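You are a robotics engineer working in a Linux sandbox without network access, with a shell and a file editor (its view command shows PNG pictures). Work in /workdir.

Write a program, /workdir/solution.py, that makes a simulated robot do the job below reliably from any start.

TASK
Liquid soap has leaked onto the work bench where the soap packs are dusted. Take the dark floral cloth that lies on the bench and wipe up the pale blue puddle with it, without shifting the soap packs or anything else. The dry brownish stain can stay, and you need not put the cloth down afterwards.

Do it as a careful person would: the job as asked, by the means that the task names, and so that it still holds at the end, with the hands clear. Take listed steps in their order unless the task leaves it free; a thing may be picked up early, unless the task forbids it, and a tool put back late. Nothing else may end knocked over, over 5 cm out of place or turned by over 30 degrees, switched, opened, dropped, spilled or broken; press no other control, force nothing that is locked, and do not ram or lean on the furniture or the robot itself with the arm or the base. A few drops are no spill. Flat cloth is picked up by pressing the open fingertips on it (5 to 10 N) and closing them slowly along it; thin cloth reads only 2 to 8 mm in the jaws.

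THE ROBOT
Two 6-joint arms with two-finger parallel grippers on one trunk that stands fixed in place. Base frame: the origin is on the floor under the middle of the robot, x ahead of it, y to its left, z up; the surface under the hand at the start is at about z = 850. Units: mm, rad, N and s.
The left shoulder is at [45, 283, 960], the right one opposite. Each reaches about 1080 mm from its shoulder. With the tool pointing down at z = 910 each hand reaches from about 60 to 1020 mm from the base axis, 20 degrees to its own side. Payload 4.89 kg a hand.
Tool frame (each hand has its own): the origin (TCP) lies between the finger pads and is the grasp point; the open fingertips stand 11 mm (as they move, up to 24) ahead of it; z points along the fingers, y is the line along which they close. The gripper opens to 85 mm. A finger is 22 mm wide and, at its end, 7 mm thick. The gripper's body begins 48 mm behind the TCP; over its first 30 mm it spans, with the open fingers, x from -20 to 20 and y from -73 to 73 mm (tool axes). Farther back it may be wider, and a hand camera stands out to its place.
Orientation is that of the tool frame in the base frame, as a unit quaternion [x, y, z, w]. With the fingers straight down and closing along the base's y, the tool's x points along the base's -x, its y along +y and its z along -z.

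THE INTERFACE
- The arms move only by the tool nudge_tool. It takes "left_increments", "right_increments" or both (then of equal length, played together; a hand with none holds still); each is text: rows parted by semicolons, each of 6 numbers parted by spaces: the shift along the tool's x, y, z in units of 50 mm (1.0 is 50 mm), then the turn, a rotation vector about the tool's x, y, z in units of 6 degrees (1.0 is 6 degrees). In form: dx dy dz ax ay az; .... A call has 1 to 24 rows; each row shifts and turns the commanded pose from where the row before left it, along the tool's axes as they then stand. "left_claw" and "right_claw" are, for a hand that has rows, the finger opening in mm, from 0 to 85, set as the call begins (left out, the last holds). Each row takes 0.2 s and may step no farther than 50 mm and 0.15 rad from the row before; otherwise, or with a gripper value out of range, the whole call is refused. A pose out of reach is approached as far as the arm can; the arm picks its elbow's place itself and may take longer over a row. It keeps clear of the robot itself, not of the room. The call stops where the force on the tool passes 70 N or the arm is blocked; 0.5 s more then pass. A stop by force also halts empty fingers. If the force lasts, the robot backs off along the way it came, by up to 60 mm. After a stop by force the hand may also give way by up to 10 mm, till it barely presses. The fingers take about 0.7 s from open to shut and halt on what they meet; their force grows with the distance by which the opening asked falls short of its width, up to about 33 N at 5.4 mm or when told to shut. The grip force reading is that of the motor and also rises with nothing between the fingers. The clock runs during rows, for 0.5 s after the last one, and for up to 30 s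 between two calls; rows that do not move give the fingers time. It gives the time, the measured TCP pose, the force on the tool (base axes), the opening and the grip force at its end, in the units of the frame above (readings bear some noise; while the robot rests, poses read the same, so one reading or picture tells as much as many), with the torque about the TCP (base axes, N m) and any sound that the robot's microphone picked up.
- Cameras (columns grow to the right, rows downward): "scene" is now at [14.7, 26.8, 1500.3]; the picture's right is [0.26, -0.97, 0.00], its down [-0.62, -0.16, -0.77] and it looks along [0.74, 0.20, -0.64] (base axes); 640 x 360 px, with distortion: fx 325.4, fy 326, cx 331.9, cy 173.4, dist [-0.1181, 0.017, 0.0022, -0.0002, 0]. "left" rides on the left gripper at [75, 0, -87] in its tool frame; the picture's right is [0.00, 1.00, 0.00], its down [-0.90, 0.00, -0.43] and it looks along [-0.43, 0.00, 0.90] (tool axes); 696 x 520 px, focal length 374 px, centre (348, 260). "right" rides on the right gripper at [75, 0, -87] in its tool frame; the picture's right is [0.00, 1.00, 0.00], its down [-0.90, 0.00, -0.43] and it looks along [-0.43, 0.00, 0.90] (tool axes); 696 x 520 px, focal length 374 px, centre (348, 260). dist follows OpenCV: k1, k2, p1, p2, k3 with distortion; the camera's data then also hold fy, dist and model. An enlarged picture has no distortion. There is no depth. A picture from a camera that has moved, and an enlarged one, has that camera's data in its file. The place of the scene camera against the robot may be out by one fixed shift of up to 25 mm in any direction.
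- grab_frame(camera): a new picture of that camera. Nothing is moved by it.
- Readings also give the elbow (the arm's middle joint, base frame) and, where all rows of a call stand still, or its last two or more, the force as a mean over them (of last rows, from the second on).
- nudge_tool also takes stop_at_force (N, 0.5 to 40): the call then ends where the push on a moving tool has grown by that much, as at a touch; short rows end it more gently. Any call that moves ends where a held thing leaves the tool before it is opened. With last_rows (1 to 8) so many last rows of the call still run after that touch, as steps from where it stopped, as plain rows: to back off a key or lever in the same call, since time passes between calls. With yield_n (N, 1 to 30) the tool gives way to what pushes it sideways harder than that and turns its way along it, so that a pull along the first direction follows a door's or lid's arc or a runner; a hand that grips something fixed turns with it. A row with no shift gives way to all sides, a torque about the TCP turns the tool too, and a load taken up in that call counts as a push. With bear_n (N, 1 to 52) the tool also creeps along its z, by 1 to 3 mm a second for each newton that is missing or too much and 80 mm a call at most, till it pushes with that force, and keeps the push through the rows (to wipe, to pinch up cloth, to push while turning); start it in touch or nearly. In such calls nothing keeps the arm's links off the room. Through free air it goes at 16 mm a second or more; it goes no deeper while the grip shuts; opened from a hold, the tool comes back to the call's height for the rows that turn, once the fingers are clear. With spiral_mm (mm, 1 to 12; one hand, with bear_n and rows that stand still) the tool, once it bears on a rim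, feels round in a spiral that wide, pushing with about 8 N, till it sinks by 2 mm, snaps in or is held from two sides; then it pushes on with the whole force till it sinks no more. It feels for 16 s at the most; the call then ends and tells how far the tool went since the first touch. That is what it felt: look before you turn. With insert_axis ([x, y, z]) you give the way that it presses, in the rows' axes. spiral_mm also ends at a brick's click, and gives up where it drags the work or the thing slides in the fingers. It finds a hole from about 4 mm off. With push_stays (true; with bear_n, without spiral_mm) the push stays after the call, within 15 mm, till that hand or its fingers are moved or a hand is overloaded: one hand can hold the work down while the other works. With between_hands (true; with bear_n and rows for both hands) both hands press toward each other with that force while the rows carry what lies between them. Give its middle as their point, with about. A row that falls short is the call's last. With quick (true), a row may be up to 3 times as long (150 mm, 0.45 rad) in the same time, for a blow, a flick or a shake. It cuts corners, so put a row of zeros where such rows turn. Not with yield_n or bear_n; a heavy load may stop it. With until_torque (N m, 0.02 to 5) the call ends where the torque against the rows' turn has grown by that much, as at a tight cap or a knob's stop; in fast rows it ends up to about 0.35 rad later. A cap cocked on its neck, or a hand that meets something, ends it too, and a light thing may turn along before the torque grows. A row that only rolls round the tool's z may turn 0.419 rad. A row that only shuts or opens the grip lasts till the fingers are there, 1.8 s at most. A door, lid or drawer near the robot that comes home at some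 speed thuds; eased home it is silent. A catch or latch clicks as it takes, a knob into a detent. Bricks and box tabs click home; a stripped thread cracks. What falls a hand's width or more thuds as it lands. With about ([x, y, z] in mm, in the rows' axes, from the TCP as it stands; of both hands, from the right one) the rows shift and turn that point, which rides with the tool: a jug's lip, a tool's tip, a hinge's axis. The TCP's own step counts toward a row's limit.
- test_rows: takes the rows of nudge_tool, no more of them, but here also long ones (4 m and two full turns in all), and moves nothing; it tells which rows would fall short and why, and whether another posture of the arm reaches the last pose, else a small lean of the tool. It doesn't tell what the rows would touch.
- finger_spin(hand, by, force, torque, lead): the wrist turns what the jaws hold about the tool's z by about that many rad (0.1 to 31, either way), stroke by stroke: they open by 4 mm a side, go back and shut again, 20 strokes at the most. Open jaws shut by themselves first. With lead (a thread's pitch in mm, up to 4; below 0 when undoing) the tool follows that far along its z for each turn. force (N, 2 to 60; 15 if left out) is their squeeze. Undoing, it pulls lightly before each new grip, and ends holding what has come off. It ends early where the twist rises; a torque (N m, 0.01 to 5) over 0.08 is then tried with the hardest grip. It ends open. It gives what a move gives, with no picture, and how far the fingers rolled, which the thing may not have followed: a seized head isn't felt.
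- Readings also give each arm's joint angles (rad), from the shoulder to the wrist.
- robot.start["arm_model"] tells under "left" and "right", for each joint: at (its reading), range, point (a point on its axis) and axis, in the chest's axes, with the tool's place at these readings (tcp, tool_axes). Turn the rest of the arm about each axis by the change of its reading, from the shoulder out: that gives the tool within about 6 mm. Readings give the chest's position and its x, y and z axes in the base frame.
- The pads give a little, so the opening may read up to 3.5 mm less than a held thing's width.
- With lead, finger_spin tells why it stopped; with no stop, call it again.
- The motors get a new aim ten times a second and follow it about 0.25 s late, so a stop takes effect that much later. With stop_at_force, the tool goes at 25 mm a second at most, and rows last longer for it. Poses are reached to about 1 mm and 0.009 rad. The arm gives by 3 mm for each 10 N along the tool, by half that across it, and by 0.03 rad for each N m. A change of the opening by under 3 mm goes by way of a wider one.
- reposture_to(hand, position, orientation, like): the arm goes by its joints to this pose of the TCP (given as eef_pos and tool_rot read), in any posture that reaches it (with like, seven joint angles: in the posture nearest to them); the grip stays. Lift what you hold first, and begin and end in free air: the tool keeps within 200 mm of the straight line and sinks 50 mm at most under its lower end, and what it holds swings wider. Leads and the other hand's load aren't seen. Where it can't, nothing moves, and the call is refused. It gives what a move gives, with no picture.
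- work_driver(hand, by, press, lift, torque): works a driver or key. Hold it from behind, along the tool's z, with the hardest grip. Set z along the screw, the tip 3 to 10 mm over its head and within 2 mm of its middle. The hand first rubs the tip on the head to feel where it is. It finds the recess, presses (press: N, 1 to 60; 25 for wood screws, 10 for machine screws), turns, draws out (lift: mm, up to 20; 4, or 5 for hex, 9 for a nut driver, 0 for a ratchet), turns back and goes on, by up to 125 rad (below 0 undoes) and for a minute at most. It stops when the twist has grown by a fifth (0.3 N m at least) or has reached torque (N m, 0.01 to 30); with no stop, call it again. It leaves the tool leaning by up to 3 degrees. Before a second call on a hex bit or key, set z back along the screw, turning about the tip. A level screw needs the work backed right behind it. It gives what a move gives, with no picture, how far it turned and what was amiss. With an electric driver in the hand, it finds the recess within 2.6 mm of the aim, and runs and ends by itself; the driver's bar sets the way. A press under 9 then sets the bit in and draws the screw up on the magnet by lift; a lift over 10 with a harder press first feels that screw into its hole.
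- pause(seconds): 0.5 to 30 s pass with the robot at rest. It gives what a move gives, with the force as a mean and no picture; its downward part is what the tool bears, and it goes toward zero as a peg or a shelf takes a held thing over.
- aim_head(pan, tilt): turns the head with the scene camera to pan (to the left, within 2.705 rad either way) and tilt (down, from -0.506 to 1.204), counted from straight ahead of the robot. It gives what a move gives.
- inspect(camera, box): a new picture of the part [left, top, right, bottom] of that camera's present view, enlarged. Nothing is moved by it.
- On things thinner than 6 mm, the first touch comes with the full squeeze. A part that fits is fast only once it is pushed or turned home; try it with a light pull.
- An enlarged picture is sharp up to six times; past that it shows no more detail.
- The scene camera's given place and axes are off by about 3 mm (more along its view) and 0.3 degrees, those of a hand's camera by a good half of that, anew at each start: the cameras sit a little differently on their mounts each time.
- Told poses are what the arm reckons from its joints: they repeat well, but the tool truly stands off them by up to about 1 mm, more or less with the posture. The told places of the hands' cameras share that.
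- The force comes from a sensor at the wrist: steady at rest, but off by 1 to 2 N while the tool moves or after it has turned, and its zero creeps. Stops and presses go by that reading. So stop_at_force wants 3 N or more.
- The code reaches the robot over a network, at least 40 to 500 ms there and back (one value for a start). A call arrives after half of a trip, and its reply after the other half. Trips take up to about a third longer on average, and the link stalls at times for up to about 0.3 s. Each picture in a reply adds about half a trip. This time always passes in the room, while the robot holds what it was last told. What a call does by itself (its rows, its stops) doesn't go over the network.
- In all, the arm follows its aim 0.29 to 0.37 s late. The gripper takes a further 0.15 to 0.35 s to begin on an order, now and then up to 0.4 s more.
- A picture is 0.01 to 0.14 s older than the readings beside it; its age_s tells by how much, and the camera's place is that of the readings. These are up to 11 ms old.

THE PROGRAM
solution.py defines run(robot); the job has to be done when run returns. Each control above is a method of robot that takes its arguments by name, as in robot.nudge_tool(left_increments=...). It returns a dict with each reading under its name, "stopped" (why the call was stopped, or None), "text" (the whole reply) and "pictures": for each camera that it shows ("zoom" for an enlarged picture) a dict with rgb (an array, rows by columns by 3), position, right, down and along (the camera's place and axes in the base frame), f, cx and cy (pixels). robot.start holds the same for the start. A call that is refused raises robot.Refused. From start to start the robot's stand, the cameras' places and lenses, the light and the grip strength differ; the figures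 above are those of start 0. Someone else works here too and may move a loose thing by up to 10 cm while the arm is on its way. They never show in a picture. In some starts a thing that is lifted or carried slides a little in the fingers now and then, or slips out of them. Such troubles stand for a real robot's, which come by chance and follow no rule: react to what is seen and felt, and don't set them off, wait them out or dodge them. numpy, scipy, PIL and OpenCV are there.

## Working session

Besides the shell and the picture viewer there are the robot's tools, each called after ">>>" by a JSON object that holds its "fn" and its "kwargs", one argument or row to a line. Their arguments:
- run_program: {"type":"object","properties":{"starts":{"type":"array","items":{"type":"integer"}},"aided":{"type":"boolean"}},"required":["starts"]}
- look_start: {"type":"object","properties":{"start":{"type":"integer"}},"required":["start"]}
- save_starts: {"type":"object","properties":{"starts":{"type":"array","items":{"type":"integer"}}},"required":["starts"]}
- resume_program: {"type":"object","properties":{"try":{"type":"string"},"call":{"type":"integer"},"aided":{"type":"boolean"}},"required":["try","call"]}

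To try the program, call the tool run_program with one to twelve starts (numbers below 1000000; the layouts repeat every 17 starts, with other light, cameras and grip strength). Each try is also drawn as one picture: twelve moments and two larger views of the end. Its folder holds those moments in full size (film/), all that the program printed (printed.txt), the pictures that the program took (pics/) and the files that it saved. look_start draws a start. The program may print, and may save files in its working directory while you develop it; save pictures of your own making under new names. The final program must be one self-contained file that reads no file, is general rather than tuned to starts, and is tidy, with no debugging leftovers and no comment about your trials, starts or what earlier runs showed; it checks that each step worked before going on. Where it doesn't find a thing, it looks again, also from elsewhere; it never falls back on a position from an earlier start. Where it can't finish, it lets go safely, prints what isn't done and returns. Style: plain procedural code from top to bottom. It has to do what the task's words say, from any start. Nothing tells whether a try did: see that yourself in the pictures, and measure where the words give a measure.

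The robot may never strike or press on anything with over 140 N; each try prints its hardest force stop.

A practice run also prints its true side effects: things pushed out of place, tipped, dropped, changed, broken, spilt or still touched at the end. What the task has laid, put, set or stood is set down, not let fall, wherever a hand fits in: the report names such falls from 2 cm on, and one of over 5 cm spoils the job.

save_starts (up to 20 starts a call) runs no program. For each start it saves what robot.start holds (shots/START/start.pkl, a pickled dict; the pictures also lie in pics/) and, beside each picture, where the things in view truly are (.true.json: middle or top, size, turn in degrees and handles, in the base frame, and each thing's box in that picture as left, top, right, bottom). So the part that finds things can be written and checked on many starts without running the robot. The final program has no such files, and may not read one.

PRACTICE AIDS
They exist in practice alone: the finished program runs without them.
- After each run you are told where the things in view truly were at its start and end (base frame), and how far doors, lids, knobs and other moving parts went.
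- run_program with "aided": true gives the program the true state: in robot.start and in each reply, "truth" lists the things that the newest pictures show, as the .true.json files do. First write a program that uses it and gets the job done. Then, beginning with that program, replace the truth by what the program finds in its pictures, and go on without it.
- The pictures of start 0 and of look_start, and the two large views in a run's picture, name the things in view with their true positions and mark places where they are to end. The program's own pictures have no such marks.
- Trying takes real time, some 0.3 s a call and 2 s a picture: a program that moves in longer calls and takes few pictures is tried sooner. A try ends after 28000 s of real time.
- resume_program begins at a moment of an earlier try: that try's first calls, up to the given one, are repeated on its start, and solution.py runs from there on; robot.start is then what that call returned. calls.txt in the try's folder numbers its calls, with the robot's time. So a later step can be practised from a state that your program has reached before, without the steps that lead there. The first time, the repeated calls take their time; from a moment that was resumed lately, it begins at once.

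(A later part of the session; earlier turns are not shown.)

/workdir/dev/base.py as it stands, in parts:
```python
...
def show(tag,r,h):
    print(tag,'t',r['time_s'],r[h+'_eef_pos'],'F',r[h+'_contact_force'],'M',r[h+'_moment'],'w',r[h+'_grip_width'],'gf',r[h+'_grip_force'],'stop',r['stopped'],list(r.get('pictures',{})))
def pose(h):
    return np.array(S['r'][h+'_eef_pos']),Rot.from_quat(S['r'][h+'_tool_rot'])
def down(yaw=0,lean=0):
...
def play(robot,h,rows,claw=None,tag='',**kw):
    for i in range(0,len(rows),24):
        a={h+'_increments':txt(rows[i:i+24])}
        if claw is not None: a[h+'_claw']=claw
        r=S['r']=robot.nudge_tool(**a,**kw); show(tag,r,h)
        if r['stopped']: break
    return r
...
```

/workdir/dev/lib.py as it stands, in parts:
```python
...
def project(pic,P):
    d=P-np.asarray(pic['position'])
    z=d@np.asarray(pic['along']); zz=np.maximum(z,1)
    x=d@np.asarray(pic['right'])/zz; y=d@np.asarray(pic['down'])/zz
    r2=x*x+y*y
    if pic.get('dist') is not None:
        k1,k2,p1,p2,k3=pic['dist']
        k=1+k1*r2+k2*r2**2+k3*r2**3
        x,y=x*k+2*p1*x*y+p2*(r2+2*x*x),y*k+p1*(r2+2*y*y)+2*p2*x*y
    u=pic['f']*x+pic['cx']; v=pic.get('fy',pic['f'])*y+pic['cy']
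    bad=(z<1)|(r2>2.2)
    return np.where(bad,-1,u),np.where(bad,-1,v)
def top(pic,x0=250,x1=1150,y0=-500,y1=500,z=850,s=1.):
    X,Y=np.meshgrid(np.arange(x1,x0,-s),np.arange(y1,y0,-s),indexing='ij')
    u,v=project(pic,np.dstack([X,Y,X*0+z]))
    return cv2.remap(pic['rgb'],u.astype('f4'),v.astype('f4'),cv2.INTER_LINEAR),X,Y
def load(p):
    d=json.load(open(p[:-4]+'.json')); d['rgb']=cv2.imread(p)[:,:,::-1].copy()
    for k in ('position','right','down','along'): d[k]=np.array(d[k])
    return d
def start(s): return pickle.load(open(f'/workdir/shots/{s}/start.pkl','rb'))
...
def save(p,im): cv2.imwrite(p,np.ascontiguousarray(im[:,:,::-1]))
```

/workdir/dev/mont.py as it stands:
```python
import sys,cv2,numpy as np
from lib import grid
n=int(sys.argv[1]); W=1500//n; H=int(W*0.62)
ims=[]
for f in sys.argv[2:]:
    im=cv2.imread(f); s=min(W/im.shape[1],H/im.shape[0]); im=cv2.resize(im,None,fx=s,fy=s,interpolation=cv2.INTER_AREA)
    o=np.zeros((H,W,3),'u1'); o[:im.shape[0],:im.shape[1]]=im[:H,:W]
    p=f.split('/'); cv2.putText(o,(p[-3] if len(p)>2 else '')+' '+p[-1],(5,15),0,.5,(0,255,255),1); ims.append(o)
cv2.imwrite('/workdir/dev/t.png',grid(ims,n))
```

```bash
cd /workdir; ls runs; tail -n 40 runs/00[5-9]*/printed.txt runs/010*/printed.txt | cut -c1-190
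```

```text
002_start0
003_start0
004_start0
006_start1
006_start2
006_start3
006_start4
006_start5
006_start6
==> runs/006_start1/printed.txt <==
[([865.0, 54.0, 854.0], [[978.0, -52.0, 855.0], [967.0, 160.0, 856.0], [767.0, 154.0, 853.0], [779.0, -59.0, 853.0]], 857.0)]
view t 4.1 [760.2, -14.5, 1061.9] F [-1.2, -0.6, 1.1] M [0.1, -0.22, -0.02] w 85.1 gf 0.0 stop None []
[([865.0, 54.0, 854.0], [[978.0, -52.0, 855.0], [967.0, 160.0, 856.0], [767.0, 154.0, 853.0], [779.0, -59.0, 853.0]], 857.0)]
view t 5.9 [849.0, 36.5, 968.7] F [-1.8, 0.4, 0.3] M [-0.01, -0.28, -0.06] w 85.1 gf 0.1 stop None []
[([865.0, 54.0, 854.0], [[978.0, -52.0, 855.0], [967.0, 160.0, 856.0], [767.0, 154.0, 853.0], [779.0, -59.0, 853.0]], 857.0)]
above t 7.7 [867.8, 48.0, 885.6] F [-1.8, 0.3, 0.5] M [0.0, -0.26, -0.05] w 85.1 gf 0.0 stop None []
touch t 10.0 [872.9, 50.8, 866.2] F [0.4, 0.2, 1.5] M [-0.01, -0.01, -0.01] w 85.1 gf 0.2 stop stopped in row 8 (right hand): the force on the tool changed by as much as was asked; the comma
bear t 11.2 [873.5, 51.0, 865.9] F [-0.5, 0.2, 6.4] M [-0.09, -0.01, -0.02] w 85.1 gf 0.4 stop None []
[([866.0, 54.0, 853.0], [[979.0, -51.0, 855.0], [968.0, 161.0, 856.0], [768.0, 154.0, 853.0], [780.0, -58.0, 853.0]], 857.0)]
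close t 13.7 [873.3, 50.5, 872.4] F [2.1, 0.1, 8.6] M [-0.05, -0.01, -0.01] w 64.0 gf 3.2 stop None []
close t 16.1 [871.8, 50.1, 876.2] F [1.7, 0.5, 7.4] M [-0.1, -0.06, -0.03] w 44.6 gf 2.3 stop None []
close t 18.5 [871.5, 50.0, 878.5] F [1.9, 0.4, 7.6] M [-0.09, 0.01, -0.02] w 24.1 gf 1.2 stop None []
close t 20.9 [871.0, 49.5, 878.8] F [1.5, 0.3, 8.0] M [-0.05, -0.05, -0.04] w 5.6 gf 17.3 stop None []
lift t 22.4 [862.4, 44.3, 913.0] F [-0.1, 0.5, -0.4] M [-0.04, -0.01, -0.05] w 5.6 gf 16.3 stop None []
reclose t 23.4 [862.3, 44.4, 913.0] F [-0.1, 0.5, -0.7] M [-0.05, -0.02, -0.05] w 5.6 gf 16.8 stop None []
lift t 25.6 [812.2, 15.6, 1061.4] F [0.5, -0.1, -0.6] M [0.03, 0.07, -0.02] w 5.3 gf 16.3 stop None []
[([817.0, 17.0, 999.0], [[846.0, 32.0, 929.0], [894.0, 24.0, 951.0], [779.0, 32.0, 933.0], [772.0, -42.0, 947.0]], 1063.0)]
carry t 29.4 [460.2, -210.5, 1080.5] F [1.8, -0.1, -0.7] M [-0.02, 0.3, 0.07] w 5.3 gf 16.0 stop None []
[([457.0, -212.0, 1017.0], [[476.0, -216.0, 944.0], [524.0, -235.0, 957.0], [441.0, -179.0, 954.0], [398.0, -247.0, 972.0]], 1083.0)]

==> runs/006_start2/printed.txt <==
[([865.0, 4.0, 854.0], [[978.0, -101.0, 855.0], [967.0, 111.0, 856.0], [767.0, 104.0, 853.0], [779.0, -109.0, 853.0]], 857.0)]
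view t 3.6 [757.3, -58.2, 1062.5] F [-0.6, 0.4, 0.4] M [-0.05, -0.07, 0.02] w 85.1 gf 0.1 stop None []
[([865.0, 4.0, 854.0], [[978.0, -101.0, 855.0], [967.0, 111.0, 856.0], [767.0, 104.0, 853.0], [779.0, -109.0, 853.0]], 857.0)]
view t 5.1 [848.0, -11.6, 969.8] F [0.2, 0.8, 0.7] M [-0.13, 0.04, -0.03] w 85.1 gf 0.0 stop None []
[([865.0, 4.0, 854.0], [[978.0, -101.0, 855.0], [967.0, 111.0, 856.0], [767.0, 104.0, 853.0], [779.0, -109.0, 853.0]], 857.0)]
above t 6.7 [868.2, -1.0, 885.2] F [0.6, 0.5, 0.6] M [-0.07, 0.09, -0.04] w 85.1 gf 0.2 stop None []
touch t 8.8 [872.5, 1.4, 865.9] F [-0.1, 0.1, 1.7] M [-0.04, -0.01, 0.01] w 85.1 gf 0.2 stop stopped in row 8 (right hand): the force on the tool changed by as much as was asked; the command
bear t 9.8 [872.8, 1.4, 865.7] F [0.1, -0.1, 5.1] M [0.04, 0.06, 0.02] w 85.6 gf 0.7 stop None []
[([866.0, 5.0, 853.0], [[978.0, -101.0, 855.0], [968.0, 111.0, 856.0], [768.0, 104.0, 853.0], [779.0, -108.0, 853.0]], 857.0)]
close t 12.2 [871.7, 1.9, 873.0] F [0.2, 1.8, 9.1] M [0.13, 0.09, -0.01] w 59.6 gf 2.9 stop None []
close t 14.2 [870.8, 1.3, 877.2] F [-0.1, 1.4, 8.7] M [0.11, 0.05, -0.01] w 32.8 gf 2.3 stop None []
close t 20.2 [870.3, 0.4, 878.6] F [-0.2, -0.2, 7.5] M [-0.03, 0.06, 0.0] w 6.8 gf 13.1 stop None []
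lift t 21.4 [860.7, -5.1, 913.6] F [0.2, 0.2, -0.3] M [-0.04, 0.0, 0.0] w 5.9 gf 11.1 stop None []
reclose t 22.2 [860.9, -5.1, 913.5] F [0.0, 0.2, -0.7] M [-0.01, -0.03, -0.01] w 5.9 gf 10.9 stop None []
lift t 24.3 [810.2, -30.7, 1062.2] F [0.6, 0.2, -0.9] M [-0.01, 0.07, 0.0] w 5.9 gf 11.2 stop None []
[([812.0, -31.0, 1001.0], [[864.0, -48.0, 940.0], [843.0, 30.0, 945.0], [772.0, -4.0, 936.0], [805.0, -95.0, 950.0]], 1065.0)]
carry t 28.6 [459.6, -210.4, 1080.2] F [-0.5, -0.7, -0.6] M [0.11, -0.06, 0.13] w 4.8 gf 35.5 stop None []
[([454.0, -210.0, 1019.0], [[472.0, -247.0, 951.0], [507.0, -177.0, 953.0], [437.0, -158.0, 961.0], [416.0, -262.0, 973.0]], 1084.0)]

==> runs/006_start3/printed.txt <==
[([915.0, -46.0, 854.0], [[1028.0, -152.0, 855.0], [1017.0, 60.0, 856.0], [817.0, 54.0, 853.0], [829.0, -159.0, 853.0]], 857.0)]
view t 3.8 [803.3, -100.0, 1061.8] F [-0.6, 0.5, 0.0] M [-0.09, -0.09, 0.01] w 85.2 gf 0.1 stop None []
[([915.0, -46.0, 854.0], [[1028.0, -152.0, 855.0], [1017.0, 60.0, 856.0], [817.0, 54.0, 853.0], [829.0, -159.0, 853.0]], 857.0)]
view t 5.4 [897.2, -60.5, 969.6] F [-0.1, 1.0, 0.2] M [-0.18, 0.02, -0.02] w 85.2 gf 0.0 stop None []
[([915.0, -46.0, 854.0], [[1028.0, -152.0, 855.0], [1017.0, 60.0, 856.0], [817.0, 54.0, 853.0], [829.0, -159.0, 853.0]], 857.0)]
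above t 6.8 [917.9, -51.6, 885.5] F [0.2, 1.1, 0.3] M [-0.17, 0.07, -0.01] w 85.2 gf 0.0 stop None []
touch t 9.1 [923.4, -49.6, 866.3] F [-0.5, 0.0, 1.5] M [-0.04, -0.1, -0.02] w 85.2 gf 1.0 stop stopped in row 8 (right hand): the force on the tool changed by as much as was asked; the comma
bear t 10.1 [923.0, -49.7, 865.8] F [-0.9, -0.1, 4.9] M [-0.08, -0.01, -0.01] w 85.2 gf 0.5 stop None []
[([917.0, -45.0, 853.0], [[1029.0, -151.0, 855.0], [1018.0, 61.0, 856.0], [819.0, 55.0, 853.0], [830.0, -158.0, 853.0]], 857.0)]
close t 13.7 [921.1, -51.2, 878.6] F [2.2, 0.5, 7.3] M [-0.06, -0.06, -0.06] w 4.8 gf 38.7 stop None []
lift t 15.0 [911.5, -55.0, 911.8] F [0.3, 0.1, -1.2] M [-0.02, -0.01, -0.03] w 4.8 gf 39.4 stop None []
reclose t 15.8 [911.5, -54.9, 911.8] F [0.3, 0.5, -0.9] M [-0.05, -0.02, -0.04] w 4.8 gf 39.0 stop None []
lift t 17.9 [857.8, -76.9, 1061.1] F [0.1, 0.1, -0.8] M [-0.01, -0.03, -0.01] w 4.8 gf 38.7 stop None []
[([856.0, -74.0, 1003.0], [[917.0, -98.0, 939.0], [879.0, -21.0, 943.0], [809.0, -42.0, 945.0], [831.0, -143.0, 954.0]], 1065.0)]
carry t 21.5 [460.3, -209.3, 1078.4] F [0.0, -0.5, -0.9] M [0.12, -0.03, 0.07] w 4.4 gf 38.7 stop None []
[([456.0, -204.0, 1019.0], [[477.0, -247.0, 947.0], [518.0, -171.0, 957.0], [458.0, -154.0, 966.0], [394.0, -243.0, 976.0]], 1084.0)]

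==> runs/006_start4/printed.txt <==
[([865.0, 54.0, 854.0], [[978.0, -52.0, 855.0], [967.0, 160.0, 856.0], [767.0, 154.0, 853.0], [779.0, -59.0, 853.0]], 857.0)]
view t 4.4 [759.6, -14.5, 1062.2] F [0.5, -0.3, -0.1] M [0.09, 0.07, -0.02] w 85.1 gf 0.0 stop None []
[([865.0, 54.0, 854.0], [[978.0, -52.0, 855.0], [967.0, 160.0, 856.0], [767.0, 154.0, 853.0], [779.0, -59.0, 853.0]], 857.0)]
view t 6.4 [850.0, 36.7, 969.7] F [0.8, 1.4, -0.5] M [-0.14, 0.05, -0.03] w 85.1 gf 0.0 stop None []
[([865.0, 54.0, 854.0], [[978.0, -52.0, 855.0], [967.0, 160.0, 856.0], [767.0, 154.0, 853.0], [779.0, -59.0, 853.0]], 857.0)]
above t 8.6 [867.3, 47.7, 885.9] F [0.9, 0.6, -0.5] M [-0.04, 0.08, -0.01] w 85.1 gf 0.0 stop None []
touch t 10.9 [872.2, 50.7, 866.7] F [0.4, -0.7, 2.3] M [0.09, 0.01, 0.03] w 85.1 gf 0.4 stop stopped in row 7 (right hand): the force on the tool changed by as much as was asked; the command
bear t 12.1 [872.3, 50.7, 866.2] F [-0.7, 0.0, 5.8] M [-0.05, -0.11, -0.01] w 85.1 gf 0.3 stop None []
[([866.0, 54.0, 853.0], [[978.0, -51.0, 855.0], [968.0, 161.0, 856.0], [768.0, 154.0, 853.0], [780.0, -58.0, 853.0]], 857.0)]
close t 14.8 [872.0, 49.8, 872.8] F [1.6, 1.2, 8.0] M [-0.01, -0.06, 0.02] w 64.1 gf 2.6 stop None []
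close t 17.2 [871.0, 49.7, 876.6] F [3.0, 0.0, 7.6] M [0.05, 0.07, 0.01] w 44.8 gf 1.2 stop None []
close t 19.5 [870.7, 49.4, 878.6] F [0.1, 0.3, 7.1] M [-0.03, 0.02, 0.01] w 23.2 gf 1.1 stop None []
close t 21.9 [869.9, 49.3, 878.9] F [0.0, -0.2, 6.7] M [0.0, 0.04, -0.01] w 5.2 gf 26.6 stop None []
lift t 24.0 [861.4, 43.9, 913.6] F [-0.4, -0.2, -0.7] M [0.03, -0.09, -0.03] w 4.3 gf 42.9 stop None []
reclose t 25.1 [861.4, 43.9, 913.6] F [-0.2, 0.1, -0.7] M [-0.01, -0.06, -0.03] w 4.3 gf 42.9 stop None []
lift t 27.3 [812.7, 16.2, 1062.6] F [-0.6, 0.6, -0.7] M [-0.09, -0.08, -0.07] w 4.3 gf 42.8 stop None []
[([817.0, 19.0, 1002.0], [[856.0, 16.0, 933.0], [901.0, 44.0, 958.0], [784.0, 39.0, 934.0], [766.0, -42.0, 950.0]], 1065.0)]
carry t 31.4 [460.3, -210.4, 1081.1] F [-1.5, -0.8, 0.8] M [0.12, -0.16, 0.13] w 4.3 gf 42.6 stop None []
[([457.0, -210.0, 1019.0], [[477.0, -236.0, 947.0], [535.0, -228.0, 961.0], [429.0, -181.0, 954.0], [388.0, -237.0, 975.0]], 1084.0)]

==> runs/006_start5/printed.txt <==
[([865.0, 4.0, 854.0], [[978.0, -102.0, 855.0], [967.0, 110.0, 856.0], [767.0, 104.0, 853.0], [779.0, -109.0, 853.0]], 857.0)]
view t 3.9 [757.0, -58.9, 1061.2] F [-1.0, 0.5, -0.3] M [-0.1, -0.21, 0.02] w 85.2 gf 0.1 stop None []
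[([865.0, 4.0, 854.0], [[978.0, -102.0, 855.0], [967.0, 110.0, 856.0], [767.0, 104.0, 853.0], [779.0, -109.0, 853.0]], 857.0)]
view t 6.0 [849.0, -11.8, 969.5] F [-2.3, -0.2, 0.0] M [0.01, -0.37, 0.03] w 85.2 gf 0.1 stop None []
[([865.0, 4.0, 854.0], [[978.0, -102.0, 855.0], [967.0, 110.0, 856.0], [767.0, 104.0, 853.0], [779.0, -109.0, 853.0]], 857.0)]
above t 8.2 [867.8, -1.8, 886.8] F [-2.2, -0.5, 0.3] M [0.04, -0.34, 0.05] w 85.2 gf 0.0 stop None []
touch t 10.6 [872.3, 0.3, 866.3] F [0.0, 0.1, 1.2] M [0.01, -0.06, -0.03] w 85.2 gf 0.4 stop stopped in row 8 (right hand): the force on the tool changed by as much as was asked; the command
bear t 12.0 [872.4, 0.5, 865.9] F [0.0, 0.2, 5.3] M [0.03, 0.03, -0.02] w 85.6 gf 0.7 stop None []
[([866.0, 5.0, 853.0], [[978.0, -101.0, 855.0], [968.0, 111.0, 856.0], [768.0, 104.0, 853.0], [779.0, -108.0, 853.0]], 857.0)]
close t 14.9 [871.9, 0.9, 873.4] F [1.9, 2.1, 8.7] M [0.05, 0.03, -0.06] w 60.0 gf 2.3 stop None []
close t 17.6 [870.8, 0.1, 877.6] F [1.6, 2.3, 8.4] M [0.02, 0.0, -0.06] w 34.0 gf 1.7 stop None []
close t 23.9 [870.4, -1.0, 878.6] F [0.2, 1.3, 7.1] M [0.02, 0.03, -0.03] w 7.2 gf 9.2 stop None []
lift t 25.5 [861.1, -5.4, 912.3] F [-0.3, 0.3, -0.5] M [0.0, -0.06, -0.04] w 6.8 gf 7.6 stop None []
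reclose t 26.6 [861.1, -5.3, 912.3] F [0.5, 0.4, -0.5] M [-0.02, 0.05, -0.03] w 6.8 gf 7.0 stop None []
lift t 28.9 [811.6, -31.5, 1062.3] F [-0.3, 0.6, -0.5] M [-0.06, -0.05, -0.05] w 6.8 gf 7.4 stop None []
[([815.0, -31.0, 1000.0], [[853.0, -20.0, 931.0], [889.0, -12.0, 949.0], [777.0, -1.0, 937.0], [784.0, -94.0, 949.0]], 1065.0)]
carry t 33.0 [459.5, -208.3, 1081.2] F [2.2, 0.3, -0.7] M [-0.02, 0.34, -0.05] w 6.4 gf 5.7 stop None []
[([456.0, -209.0, 1018.0], [[475.0, -214.0, 943.0], [531.0, -220.0, 958.0], [442.0, -173.0, 956.0], [394.0, -248.0, 976.0]], 1085.0)]

==> runs/006_start6/printed.txt <==
[([915.0, -46.0, 854.0], [[1028.0, -151.0, 855.0], [1017.0, 61.0, 856.0], [817.0, 54.0, 853.0], [829.0, -159.0, 853.0]], 857.0)]
view t 3.7 [803.3, -100.1, 1061.4] F [0.8, 1.1, -0.5] M [-0.07, 0.12, -0.07] w 85.1 gf 0.0 stop None []
[([915.0, -46.0, 854.0], [[1028.0, -151.0, 855.0], [1017.0, 61.0, 856.0], [817.0, 54.0, 853.0], [829.0, -159.0, 853.0]], 857.0)]
view t 5.2 [898.2, -59.1, 969.6] F [0.0, 0.3, 0.1] M [0.04, -0.01, -0.05] w 85.1 gf 0.1 stop None []
[([915.0, -46.0, 854.0], [[1028.0, -151.0, 855.0], [1017.0, 61.0, 856.0], [817.0, 54.0, 853.0], [829.0, -159.0, 853.0]], 857.0)]
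above t 6.7 [916.7, -51.2, 886.3] F [1.0, 0.4, 0.4] M [0.03, 0.15, -0.05] w 85.1 gf 0.1 stop None []
touch t 8.8 [921.8, -49.2, 866.2] F [0.5, 0.3, 1.5] M [-0.03, -0.01, -0.02] w 85.1 gf 0.6 stop stopped in row 8 (right hand): the force on the tool changed by as much as was asked; the comma
bear t 9.8 [922.3, -49.2, 865.6] F [-0.5, 0.3, 4.9] M [-0.1, 0.04, -0.02] w 85.1 gf 0.7 stop None []
[([916.0, -45.0, 853.0], [[1029.0, -151.0, 855.0], [1018.0, 61.0, 856.0], [818.0, 54.0, 853.0], [830.0, -158.0, 853.0]], 857.0)]
close t 16.0 [920.4, -49.9, 878.4] F [0.7, 2.1, 7.7] M [-0.02, 0.04, -0.03] w 5.9 gf 10.6 stop None []
lift t 17.9 [911.3, -53.7, 911.8] F [0.1, 0.8, -0.8] M [-0.11, -0.01, -0.05] w 4.8 gf 31.6 stop None []
reclose t 18.8 [911.3, -53.7, 911.7] F [-0.3, 0.7, -0.9] M [-0.09, -0.07, -0.06] w 4.8 gf 32.0 stop None []
lift t 20.9 [859.2, -76.9, 1062.1] F [-0.2, 0.6, -1.3] M [-0.07, -0.06, -0.05] w 4.8 gf 31.7 stop None []
[([859.0, -75.0, 1004.0], [[916.0, -107.0, 943.0], [899.0, -26.0, 945.0], [811.0, -41.0, 946.0], [831.0, -141.0, 954.0]], 1067.0)]
carry t 24.6 [460.6, -211.0, 1080.2] F [0.1, 0.3, -0.3] M [-0.13, 0.0, 0.14] w 4.8 gf 31.6 stop None []
[([458.0, -206.0, 1022.0], [[477.0, -250.0, 950.0], [524.0, -179.0, 960.0], [458.0, -160.0, 966.0], [391.0, -236.0, 977.0]], 1087.0)]tail: cannot open 'runs/010*/printed.txt' for reading: No such file or directory
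```

```bash
cd /workdir; python3 dev/mont.py 4 $(ls runs/006_start3/pics/0*.png runs/006_start5/pics/0*.png| grep -v 000_)
```

```text
(no output)
```

View /workdir/dev/t.png

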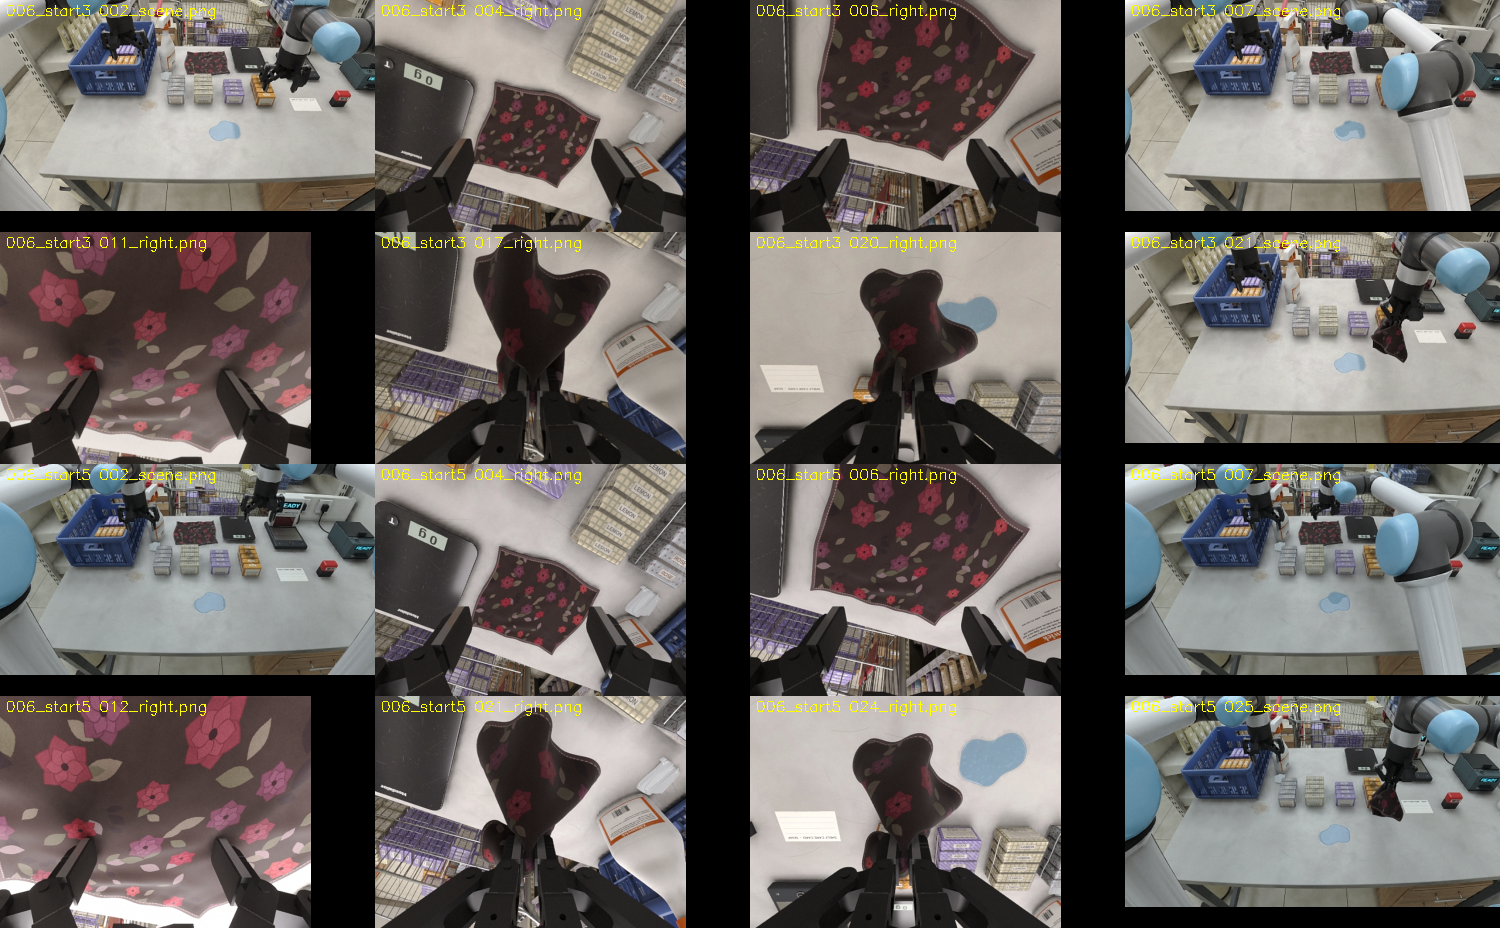

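```bash
cd /workdir/dev; cat > e1.py <<'E'
from lib import *
import glob
def white(rgb):
    f=cv2.GaussianBlur(rgb.astype('f4'),(0,0),1.5)
    lum=f.mean(2); sat=(f.max(2)-f.min(2))/(lum+1)
    ok=(sat<0.22)&(f.max(2)<250)&(lum>40)
    ok&=lum>0.75*np.percentile(lum[ok],90)
    return np.median(f[ok],0)
rows=[]
def stats(p,c,tag):
    im,X,Y=top(p,300,1100,-600,500,z=853,s=2); w=white(im)
    f=(cv2.GaussianBlur(im.astype('f4'),(0,0),1.5)+2)/w
    r=np.log(f[...,0]/f[...,1]); b=np.log(f[...,2]/f[...,1]); l=f.mean(2)
    m=(abs(X-c[0]-7)<75)&(abs(Y-c[1])<80)&(im.max(2)>0)
    s=(abs(X-c[0]-45)<50)&(abs(Y-c[1]+224)<55)&(im.max(2)>0)
    P=lambda a,q: np.percentile(a,q).round(2) if len(a) else None
    print(tag,w.round(),'l',P(l[m],[5,50,95]),'r',P(r[m],[5,25,50,90]),'b',P(b[m],[5,50,95]),'| scale',P(l[s],[50]),P(r[s],[50,99]),P(b[s],[50]))
C=lambda s:[t for t in json.load(open(f'../shots/{s}/pics/000_scene.true.json'))['things'] if 'cloth' in t['name']][0]['centre']
for s in range(0,37,2): stats(start(s)['pictures']['scene'],C(s),s)
for s in range(1,7): stats(load(f'../runs/006_start{s}/pics/004_right.png'),C(s),f'h{s}')
E
python3 e1.py
```

```text
0 [149. 150. 148.] l [0.3  0.35 0.46] r [0.12 0.15 0.18 0.38] b [-0.05  0.01  0.11] | scale [0.29] [0.04 0.09] [0.01]
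2 [168. 170. 169.] l [0.33 0.38 0.5 ] r [0.11 0.13 0.16 0.38] b [-0.03  0.02  0.13] | scale [0.3] [0.02 0.05] [0.03]
4 [163. 162. 156.] l [0.32 0.37 0.48] r [0.12 0.15 0.19 0.42] b [-0.05 -0.    0.11] | scale [0.29] [0.03 0.07] [0.]
6 [178. 170. 164.] l [0.34 0.4  0.9 ] r [0.02 0.13 0.16 0.37] b [-0.05  0.01  0.12] | scale [0.31] [0.03 0.05] [0.01]
8 [191. 179. 174.] l [0.32 0.36 0.48] r [0.12 0.15 0.18 0.39] b [-0.04  0.01  0.11] | scale [0.29] [0.04 0.06] [0.02]
10 [177. 179. 177.] l [0.33 0.38 0.5 ] r [0.11 0.14 0.17 0.41] b [-0.04  0.01  0.11] | scale [0.31] [0.03 0.08] [0.02]
12 [148. 147. 146.] l [0.31 0.35 0.47] r [0.12 0.16 0.2  0.41] b [-0.04  0.02  0.13] | scale [0.27] [0.04 0.09] [0.01]
14 [168. 168. 163.] l [0.32 0.36 0.5 ] r [0.12 0.15 0.18 0.38] b [-0.04  0.01  0.12] | scale [0.29] [0.03 0.07] [0.02]
16 [181. 182. 176.] l [0.33 0.38 0.72] r [0.04 0.13 0.16 0.38] b [-0.05  0.01  0.13] | scale [0.29] [0.01 0.04] [0.01]
18 [157. 155. 153.] l [0.33 0.38 0.49] r [0.12 0.14 0.17 0.38] b [-0.05 -0.    0.1 ] | scale [0.29] [0.03 0.07] [0.]
20 [188. 181. 176.] l [0.33 0.38 0.53] r [0.09 0.14 0.18 0.37] b [-0.05  0.01  0.1 ] | scale [0.28] [0.03 0.06] [0.01]
22 [190. 187. 183.] l [0.33 0.37 0.5 ] r [0.11 0.14 0.17 0.39] b [-0.03  0.01  0.12] | scale [0.3] [0.04 0.05] [0.02]
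24 [194. 194. 192.] l [0.32 0.36 0.47] r [0.12 0.14 0.18 0.38] b [-0.03  0.01  0.11] | scale [0.3] [0.03 0.05] [0.02]
26 [191. 191. 194.] l [0.33 0.38 0.49] r [0.12 0.14 0.18 0.36] b [-0.03  0.02  0.11] | scale [0.3] [0.02 0.05] [0.02]
28 [182. 179. 172.] l [0.32 0.37 0.48] r [0.12 0.15 0.19 0.4 ] b [-0.04  0.    0.11] | scale [0.29] [0.03 0.07] [0.01]
30 [184. 188. 190.] l [0.33 0.38 0.5 ] r [0.11 0.13 0.16 0.37] b [-0.03  0.02  0.13] | scale [0.29] [0.02 0.05] [0.03]
32 [195. 190. 185.] l [0.33 0.38 0.5 ] r [0.11 0.14 0.17 0.36] b [-0.03  0.01  0.11] | scale [0.3] [0.03 0.06] [0.01]
34 [169. 168. 164.] l [0.33 0.38 0.74] r [0.04 0.14 0.17 0.37] b [-0.06  0.    0.11] | scale [0.3] [0.02 0.04] [-0.]
36 [192. 187. 177.] l [0.34 0.4  0.89] r [0.02 0.13 0.17 0.37] b [-0.06  0.    0.11] | scale [0.29] [0.02 0.07] [-0.]
h1 [167. 166. 163.] l [0.26 0.3  0.45] r [0.13 0.18 0.2  0.54] b [-0.09 -0.02  0.18] | scale [0.31] [0.03 0.05] [0.02]
h2 [203. 203. 203.] l [0.26 0.3  0.44] r [0.12 0.16 0.18 0.53] b [-0.07  0.    0.19] | scale [0.3] [0.02 0.03] [0.03]
h3 [188. 179. 171.] l [0.26 0.29 0.43] r [0.13 0.18 0.2  0.54] b [-0.09 -0.02  0.17] | scale [0.29] [0.03 0.05] [0.01]
h4 [179. 173. 164.] l [0.25 0.29 0.43] r [0.14 0.18 0.2  0.54] b [-0.1  -0.02  0.17] | scale [0.3] [0.03 0.05] [0.]
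h5 [190. 184. 182.] l [0.26 0.3  0.44] r [0.13 0.18 0.2  0.53] b [-0.08 -0.01  0.18] | scale [0.31] [0.03 0.05] [0.02]
h6 [175. 179. 174.] l [0.26 0.3  0.44] r [0.12 0.17 0.19 0.53] b [-0.08 -0.01  0.19] | scale [0.29] [0.02 0.04] [0.02]
```

```bash
cd /workdir; cat > dev/main.py <<'E'
"""Take the dark floral cloth and wipe up the pale blue puddle with it (mm, rad, N)."""
import cv2
import numpy as np
from scipy import ndimage
from scipy.spatial.transform import Rotation

BENCH_Z = 850.0
CARRY_Z = BENCH_Z + 235
BENCH_AREA = (280, 1120, -650, 500)
STILL = np.zeros(6)


# ---------------------------------------------------------------- seeing

def project(pic, points):
    """Columns and rows at which base-frame points show in a picture (-1: not in view)."""
    rays = points - np.asarray(pic["position"])
    depth = rays @ np.asarray(pic["along"])
    x = rays @ np.asarray(pic["right"]) / np.maximum(depth, 1)
    y = rays @ np.asarray(pic["down"]) / np.maximum(depth, 1)
    r2 = x * x + y * y
    if pic.get("dist") is not None:
        k1, k2, p1, p2, k3 = pic["dist"]
        k = 1 + k1 * r2 + k2 * r2 ** 2 + k3 * r2 ** 3
        x, y = (x * k + 2 * p1 * x * y + p2 * (r2 + 2 * x * x),
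                y * k + 2 * p2 * x * y + p1 * (r2 + 2 * y * y))
    hidden = (depth < 1) | (r2 > 2.2)
    cols = np.where(hidden, -1, pic["f"] * x + pic["cx"])
    rows = np.where(hidden, -1, pic.get("fy", pic["f"]) * y + pic["cy"])
    return cols.astype(np.float32), rows.astype(np.float32)


def make_grid(area, cell):
    """The (x, y) of each cell of a map over area = (x from, x to, y from, y to)."""
    xs, ys = np.arange(area[1], area[0], -cell), np.arange(area[3], area[2], -cell)
    return np.dstack(np.meshgrid(xs, ys, indexing="ij")).astype(float)


def top_view(pic, grid, z):
    """The picture laid onto the map at height z, and which cells it covers."""
    cols, rows = project(pic, np.dstack([grid, np.broadcast_to(z, grid.shape[:2])]))
    rgb = np.asarray(pic["rgb"], np.float32)
    seen = (cols >= 0) & (rows >= 0) & (cols <= rgb.shape[1] - 1) & (rows <= rgb.shape[0] - 1)
    return cv2.remap(rgb, cols, rows, cv2.INTER_LINEAR, borderMode=cv2.BORDER_REPLICATE), seen


def tints(rgb, seen, blur):
    """Lightness, log red/green and log blue/green, each against the grey of the bench."""
    rgb = cv2.GaussianBlur(rgb, (0, 0), blur) + 2
    light = rgb.mean(2)
    grey = seen & (np.ptp(rgb, axis=2) < 0.22 * light) & (rgb.max(2) < 252)
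    if grey.any():
        grey &= light > 0.75 * np.percentile(light[grey], 90)
        rgb = rgb / np.median(rgb[grey], axis=0)
    return rgb.mean(2), np.log(rgb[..., 0] / rgb[..., 1]), np.log(rgb[..., 2] / rgb[..., 1])


def morph(mask, operation, size):
    disc = cv2.getStructuringElement(cv2.MORPH_ELLIPSE, (size, size))
    return cv2.morphologyEx(mask.astype(np.uint8), operation, disc) > 0


def patches(mask, least):
    """The connected patches of at least so many cells, largest first."""
    labels, _ = ndimage.label(mask)
    sizes = np.bincount(labels.ravel())
    return [labels == i for i in np.argsort(-sizes) if i > 0 and sizes[i] >= least]


def cloth_coloured(light, red, blue):
    return (light < 0.62) & (red > 0.095) & (blue > -0.14) & (blue < 0.75 * red)


def cloth_patch(rgb, seen):
    """The cloth on a map of 2 mm cells: a dark brown patch with red flowers, or None."""
    light, red, blue = tints(rgb, seen, 1.5)
    mask = morph(seen & cloth_coloured(light, red, blue), cv2.MORPH_OPEN, 3)
    mask = morph(morph(mask, cv2.MORPH_CLOSE, 7), cv2.MORPH_OPEN, 11)
    for patch in patches(mask, 700):
        if 0.02 < np.mean(red[patch] > 0.3) < 0.5 and np.median(light[patch]) < 0.47:
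            return ndimage.binary_fill_holes(patch)
    return None


def see_cloth(pic):
    """Bench points (x, y) on which the cloth shows, or None."""
    grid = make_grid(BENCH_AREA, 2)
    patch = cloth_patch(*top_view(pic, grid, BENCH_Z + 4))
    return None if patch is None else grid[patch]


def liquid_coloured(light, red, blue, least):
    return (light > 0.55) & (blue - red > least) & (red < -0.3 * (blue - red)) & (blue > 0)


def see_puddle(pic):
    """Bench points (x, y) of the puddle: a pale blue patch with bare bench round it, or None."""
    grid = make_grid(BENCH_AREA, 2)
    rgb, seen = top_view(pic, grid, BENCH_Z)
    light, red, blue = tints(rgb, seen, 1.0)
    bare = seen & (light > 0.6) & (np.hypot(red, blue) < 0.08)
    mask = morph(seen & liquid_coloured(light, red, blue, 0.13), cv2.MORPH_CLOSE, 5)
    for patch in patches(morph(mask, cv2.MORPH_OPEN, 3), 400):
        patch = ndimage.binary_fill_holes(patch)
        rim = morph(patch, cv2.MORPH_DILATE, 15) & ~morph(patch, cv2.MORPH_DILATE, 5)
        if bare[rim].mean() > 0.75 and np.median((blue - red)[patch]) > 0.17:
            return grid[patch]
    return None


def survey(pic, grid):
    """On a map of 1 mm cells: where liquid lies, and each cell's distance from things."""
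    rgb, seen = top_view(pic, grid, BENCH_Z)
    light, red, blue = tints(rgb, seen, 1.2)
    wet = seen & liquid_coloured(light, red, blue, 0.07)
    slope = np.hypot(*np.gradient(light))
    marked = (light < 0.55) | (slope > 0.03) | (np.hypot(red, blue) > 0.12)
    marked &= seen & ~morph(morph(wet, cv2.MORPH_OPEN, 3), cv2.MORPH_DILATE, 11)
    things = np.zeros_like(seen)
    for patch in patches(morph(morph(marked, cv2.MORPH_CLOSE, 15), cv2.MORPH_OPEN, 3), 400):
        things |= ndimage.binary_fill_holes(patch)
    room = cv2.distanceTransform((~things).astype(np.uint8), cv2.DIST_L2, 5)
    return wet & (room > 6), room, seen


# ---------------------------------------------------------------- moving

def pointing_down(yaw=0.0, lean=0.0):
    """Tool orientation: fingers down, turned by yaw, their tips swung outward by lean."""
    return Rotation.from_euler("ZY", [yaw, np.pi - lean])


def tool_pose(now, hand="right"):
    return np.array(now[hand + "_eef_pos"], float), Rotation.from_quat(now[hand + "_tool_rot"])


def play(robot, rows, hand="right", claw=None, **options):
    """Play rows in as few calls as can be; a call that is stopped is the last."""
    if claw is not None:
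        options[hand + "_claw"] = claw
    for part in np.array_split(np.array(rows), -(-len(rows) // 24)):
        options[hand + "_increments"] = "; ".join(" ".join(f"{v:.5f}" for v in row) for row in part)
        now = robot.nudge_tool(**options)
        if now["stopped"]:
            break
    return now


def move(robot, now, points, turn_to=None, step=35.0, hand="right", **options):
    """Go through the points in straight lines, step mm a row, turning on the last stretch."""
    at, facing = tool_pose(now, hand)
    rows = []
    for number, point in enumerate(np.array(points, float), 1):
        turn = np.zeros(3)
        if turn_to is not None and number == len(points):
            turn = (facing.inv() * turn_to).as_rotvec()
        count = int(np.ceil(max(1, np.linalg.norm(point - at) / step, np.linalg.norm(turn) / 0.12)))
        for _ in range(count):
            rows.append(np.r_[facing.inv().apply(point - at) / 50, np.degrees(turn) / 6] / count)
            facing = facing * Rotation.from_rotvec(turn / count)
        at = point
    return play(robot, rows, hand, **options)


def travel(robot, now, place, turn_to=None, hand="right", **options):
    """Rise to the carrying height, then go over a place (x, y)."""
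    at, _ = tool_pose(now, hand)
    points = [[at[0], at[1], max(at[2], CARRY_Z)], [place[0], place[1], CARRY_Z]]
    return move(robot, now, points, turn_to or pointing_down(), hand=hand, **options)


def bearing(robot, place):
    """Distance, heading and level unit vector from the right arm's base to a place (x, y)."""
    way = np.asarray(place[:2]) - np.asarray(robot.start["arm_model"]["right"]["point"][0][:2])
    distance = np.linalg.norm(way)
    return distance, np.arctan2(way[1], way[0]), np.r_[way / distance, 0]


def picture(robot, camera):
    return robot.grab_frame(camera=camera)["pictures"][camera]


def search(robot, now, see):
    """Look for a thing with the head, at several aims, then with the right hand's camera."""
    found = see(picture(robot, "scene"))
    if found is not None:
        return now, found
    for pan, tilt in ((0.25, 0.65), (-0.3, 0.95), (0.0, 0.8)):
        now = robot.aim_head(pan=pan, tilt=tilt)
        if found is None:
            found = see(picture(robot, "scene"))
    for place in ((400, -300), (400, 0), (700, -50), (700, -250)):
        if found is None:
            now = travel(robot, now, place)
            found = see(picture(robot, "right"))
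    return now, found


# ---------------------------------------------------------------- the steps

def holds_cloth(robot, now):
    """Whether the jaws are kept apart and the hand's camera shows cloth at their tips."""
    if not 0.8 < now["right_grip_width"] < 30:
        return False
    rgb = np.asarray(picture(robot, "right")["rgb"], np.float32)
    mask = cloth_coloured(*tints(rgb, np.ones(rgb.shape[:2], bool), 3.0))
    return mask[220:330, 300:396].mean() > 0.15


def pick_cloth(robot, now, rest):
    now = travel(robot, now, rest, claw=85)
    now, cloth = search(robot, now, see_cloth)
    if cloth is None:
        return now
    distance, yaw, out = bearing(robot, cloth.mean(0))
    view = cloth.mean(0) - out[:2] * max(100, distance - 815)
    now = travel(robot, now, view, pointing_down(yaw))
    cloth = see_cloth(picture(robot, "right"))
    for _ in range(4):
        if cloth is None:
            return now
        spot = np.r_[cloth.mean(0), BENCH_Z + 15]
        distance, yaw, out = bearing(robot, spot)
        spot -= out * max(0, distance - 985)
        facing = pointing_down(yaw, np.interp(distance, [800, 985], [0, 0.4]))
        along = facing.apply([0, 0, 1])
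        now = move(robot, now, [spot - 130 * along], facing)
        cloth = see_cloth(picture(robot, "right"))
        if cloth is not None and np.linalg.norm(cloth.mean(0) - spot[:2]) < 25:
            break
    now = move(robot, now, [spot - 60 * along], facing)
    now = move(robot, now, [spot + 25 * along], step=5, stop_at_force=4)
    now = play(robot, [STILL] * 2, bear_n=7)
    now = play(robot, [STILL] * 3, claw=0, bear_n=7)
    at, _ = tool_pose(now)
    top = np.r_[at[:2], CARRY_Z] - out * np.clip(distance - 860, 0, 100)
    now = move(robot, now, [at - 40 * along, top], step=20)
    if not now["stopped"]:
        now = travel(robot, now, rest)
    return now


def look_at_spill(robot, area, offset):
    """Survey an area of the bench in an enlarged scene picture."""
    corners = np.array([[x - offset[0], y - offset[1], BENCH_Z] for x in area[:2] for y in area[2:]])
    whole = picture(robot, "scene")
    cols, rows = project(whole, corners)
    height, width = np.shape(whole["rgb"])[:2]
    box = np.clip([cols.min() - 2, rows.min() - 2, cols.max() + 3, rows.max() + 3], 0, [width, height] * 2)
    zoom = robot.inspect(camera="scene", box=[int(v) for v in box])["pictures"]["zoom"]
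    grid = make_grid(area, 1)
    wet, room, seen = survey(zoom, grid - offset)
    return grid, wet, room


def plan_strokes(wet_points, grid, room):
    low, high = wet_points.min(0), wet_points.max(0)
    middle = (low + high) / 2
    lanes = [middle[0]]
    if high[0] - low[0] > 40:
        lanes += [high[0] - 10, low[0] + 10]
    path = []
    for number, x in enumerate(lanes):
        ends = [low[1] - 60, high[1] + 70 + 10 * number]
        path += [(x, y) for y in (ends[::-1] if number % 2 else ends)]
    return path


def touch_down(robot, now, place):
    x, y = place
    now = travel(robot, now, (x, y - 50))
    if now["stopped"]:
        return now, False
    now = move(robot, now, [(x, y - 50, BENCH_Z + 145), (x, y, BENCH_Z + 65)], step=15)
    if now["stopped"]:
        return now, False
    now = move(robot, now, [(x, y, BENCH_Z + 5)], step=4, stop_at_force=4)
    return now, True


def wipe(robot, now, path):
    now, down = touch_down(robot, now, path[0])
    if not down:
        return now, False
    for number, (x, y) in enumerate(path[1:]):
        now = move(robot, now, [(x, y, now["right_eef_pos"][2])], step=5.5 if number == 0 else 8, bear_n=6)
        if now["stopped"]:
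            return now, False
    return now, True


def run(robot):
    now = robot.aim_head(pan=0.0, tilt=0.8)
    now = travel(robot, now, (420, 430), hand="left")
    now = travel(robot, now, (430, -350))

    now, rough = search(robot, now, see_puddle)
    now = travel(robot, now, rough.mean(0) - (30, 0))
    puddle = see_puddle(picture(robot, "right"))
    offset = puddle.mean(0) - rough.mean(0)
    low, high = puddle.min(0), puddle.max(0)
    area = (low[0] - 80, high[0] + 120, low[1] - 150, high[1] + 170)
    rest = (puddle.mean(0)[0], low[1] - 230)

    wiped = False
    for _ in range(10):
        if not holds_cloth(robot, now):
            now = pick_cloth(robot, now, rest)
            continue
        grid, wet, room = look_at_spill(robot, area, offset)
        left = patches(wet, 8)
        print("offset", offset.round(), "wet", wet.sum(), [p.sum() for p in left])
        if wiped and not left:
            break
        now, whole = wipe(robot, now, plan_strokes(grid[np.any(left, axis=0)] if wiped else puddle, grid, room))
        wiped |= whole
        now = travel(robot, now, rest)

    now, down = touch_down(robot, now, (rest[0] - 30, rest[1] + 110))
    now = move(robot, now, [tool_pose(now)[0] + (0, 0, 4)])
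    now = play(robot, [STILL] * 3, claw=70)
    now = move(robot, now, [tool_pose(now)[0] + (0, 0, 60)], step=10)
    now = travel(robot, now, rest)
    look_at_spill(robot, area, offset)
    picture(robot, "right")
E
cat > dev/wrap.py <<'E'


_run = run
def run(robot):
    log = open('log.txt', 'w')
    class P:
        def __getattr__(s, n):
            a = getattr(robot, n)
            if n in ('start', 'Refused'): return a
            def f(**k):
                if 'HOOK' in globals(): 
                    r = HOOK(robot, n, k, log)
                else: r = a(**k)
                h = 'left' if 'left_increments' in k else 'right'
                o = {x: (v.count(';') + 1 if 'incr' in x else v) for x, v in k.items()}
                if h + '_eef_pos' in r:
                    extra = [l[:110] for l in r['text'].split('\n') if not l.startswith(('left_', 'right_', 'chest', 'head', 'time', 'right joints', 'left joints'))]
                    print(r['time_s'], h[0], *[f'{x.split("_")[-1][:4]}={v}' for x, v in o.items()], r[h + '_eef_pos'], 'F', r[h + '_contact_force'], 'w', r[h + '_grip_width'], r[h + '_grip_force'], *extra, file=log, flush=True)
                else: print('  ', n, *o.values(), file=log, flush=True)
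                return r
            return f
    _run(P())
E
cd dev; cat > e2.py <<'E'
from lib import *
import main as M, time
C=lambda s:np.mean([t for t in json.load(open(f'../shots/{s}/pics/000_scene.true.json'))['things'] if 'cloth' in t['name']][0]['corners'],0)[:2]
E=[];A=[]
t=time.time()
for s in range(37):
    p=start(s)['pictures']['scene']; c=M.see_cloth(p); q=M.see_puddle(p)
    if c is None or q is None: print(s,'miss',c is None,q is None); continue
    E.append(np.r_[c.mean(0)-C(s),len(c)*4,len(q)*4])
E=np.array(E); print(E.min(0).round(),E.max(0).round(),time.time()-t)
for s in range(1,7):
    for f in('004','006'):
        c=M.see_cloth(load(f'../runs/006_start{s}/pics/{f}_right.png')); print(s,(c.mean(0)-C(s)).round(),len(c)*4,end=' | ')
import glob
ims=[]
for f in ['../runs/003_start0/pics/032_zoom.png','../runs/003_start0/pics/049_zoom.png','../runs/004_start0/pics/043_zoom.png','../runs/004_start0/pics/058_zoom.png']:
    g=M.make_grid((355,645,-310,130),1); p=load(f); wet,room,seen=M.survey(p,g); im=M.top_view(p,g,850)[0]
    im[room==0]*=[1,.5,.5]; im[wet]=[0,0,255]; print(wet.sum(),[q.sum() for q in M.patches(wet,3)]); ims.append(im.astype('u1'))
save('t.png',grid(ims,2))
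E
python3 e2.py
```

```text
[-1.7000e+01 -1.3000e+01  4.0404e+04  8.1560e+03] [4.1000e+01 2.4000e+01 4.4044e+04 8.5920e+03] 7.259660243988037
1 [-7.  5.] 43020 | 1 [-4.  8.] 42716 | 2 [-11.   7.] 42176 | 2 [-7.  8.] 40812 | 3 [-9.  5.] 42820 | 3 [-7.  7.] 41624 | 4 [-8.  1.] 42664 | 4 [-5.  5.] 41168 | 5 [-5.  4.] 42500 | 5 [-2.  7.] 41672 | 6 [-7.  5.] 43672 | 6 [-5.  7.] 42980 | 8765 [np.int64(8765)]
1685 [np.int64(958), np.int64(722), np.int64(5)]
16 [np.int64(16)]
0 []
```

View /workdir/dev/t.png

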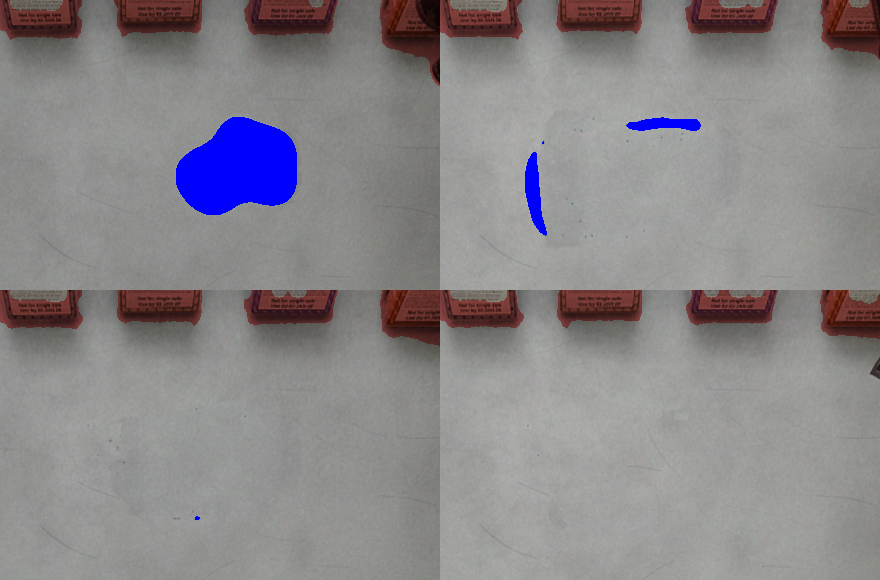

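```bash
cd /workdir; cat dev/main.py dev/wrap.py > solution.py
```

```text
(no output)
```

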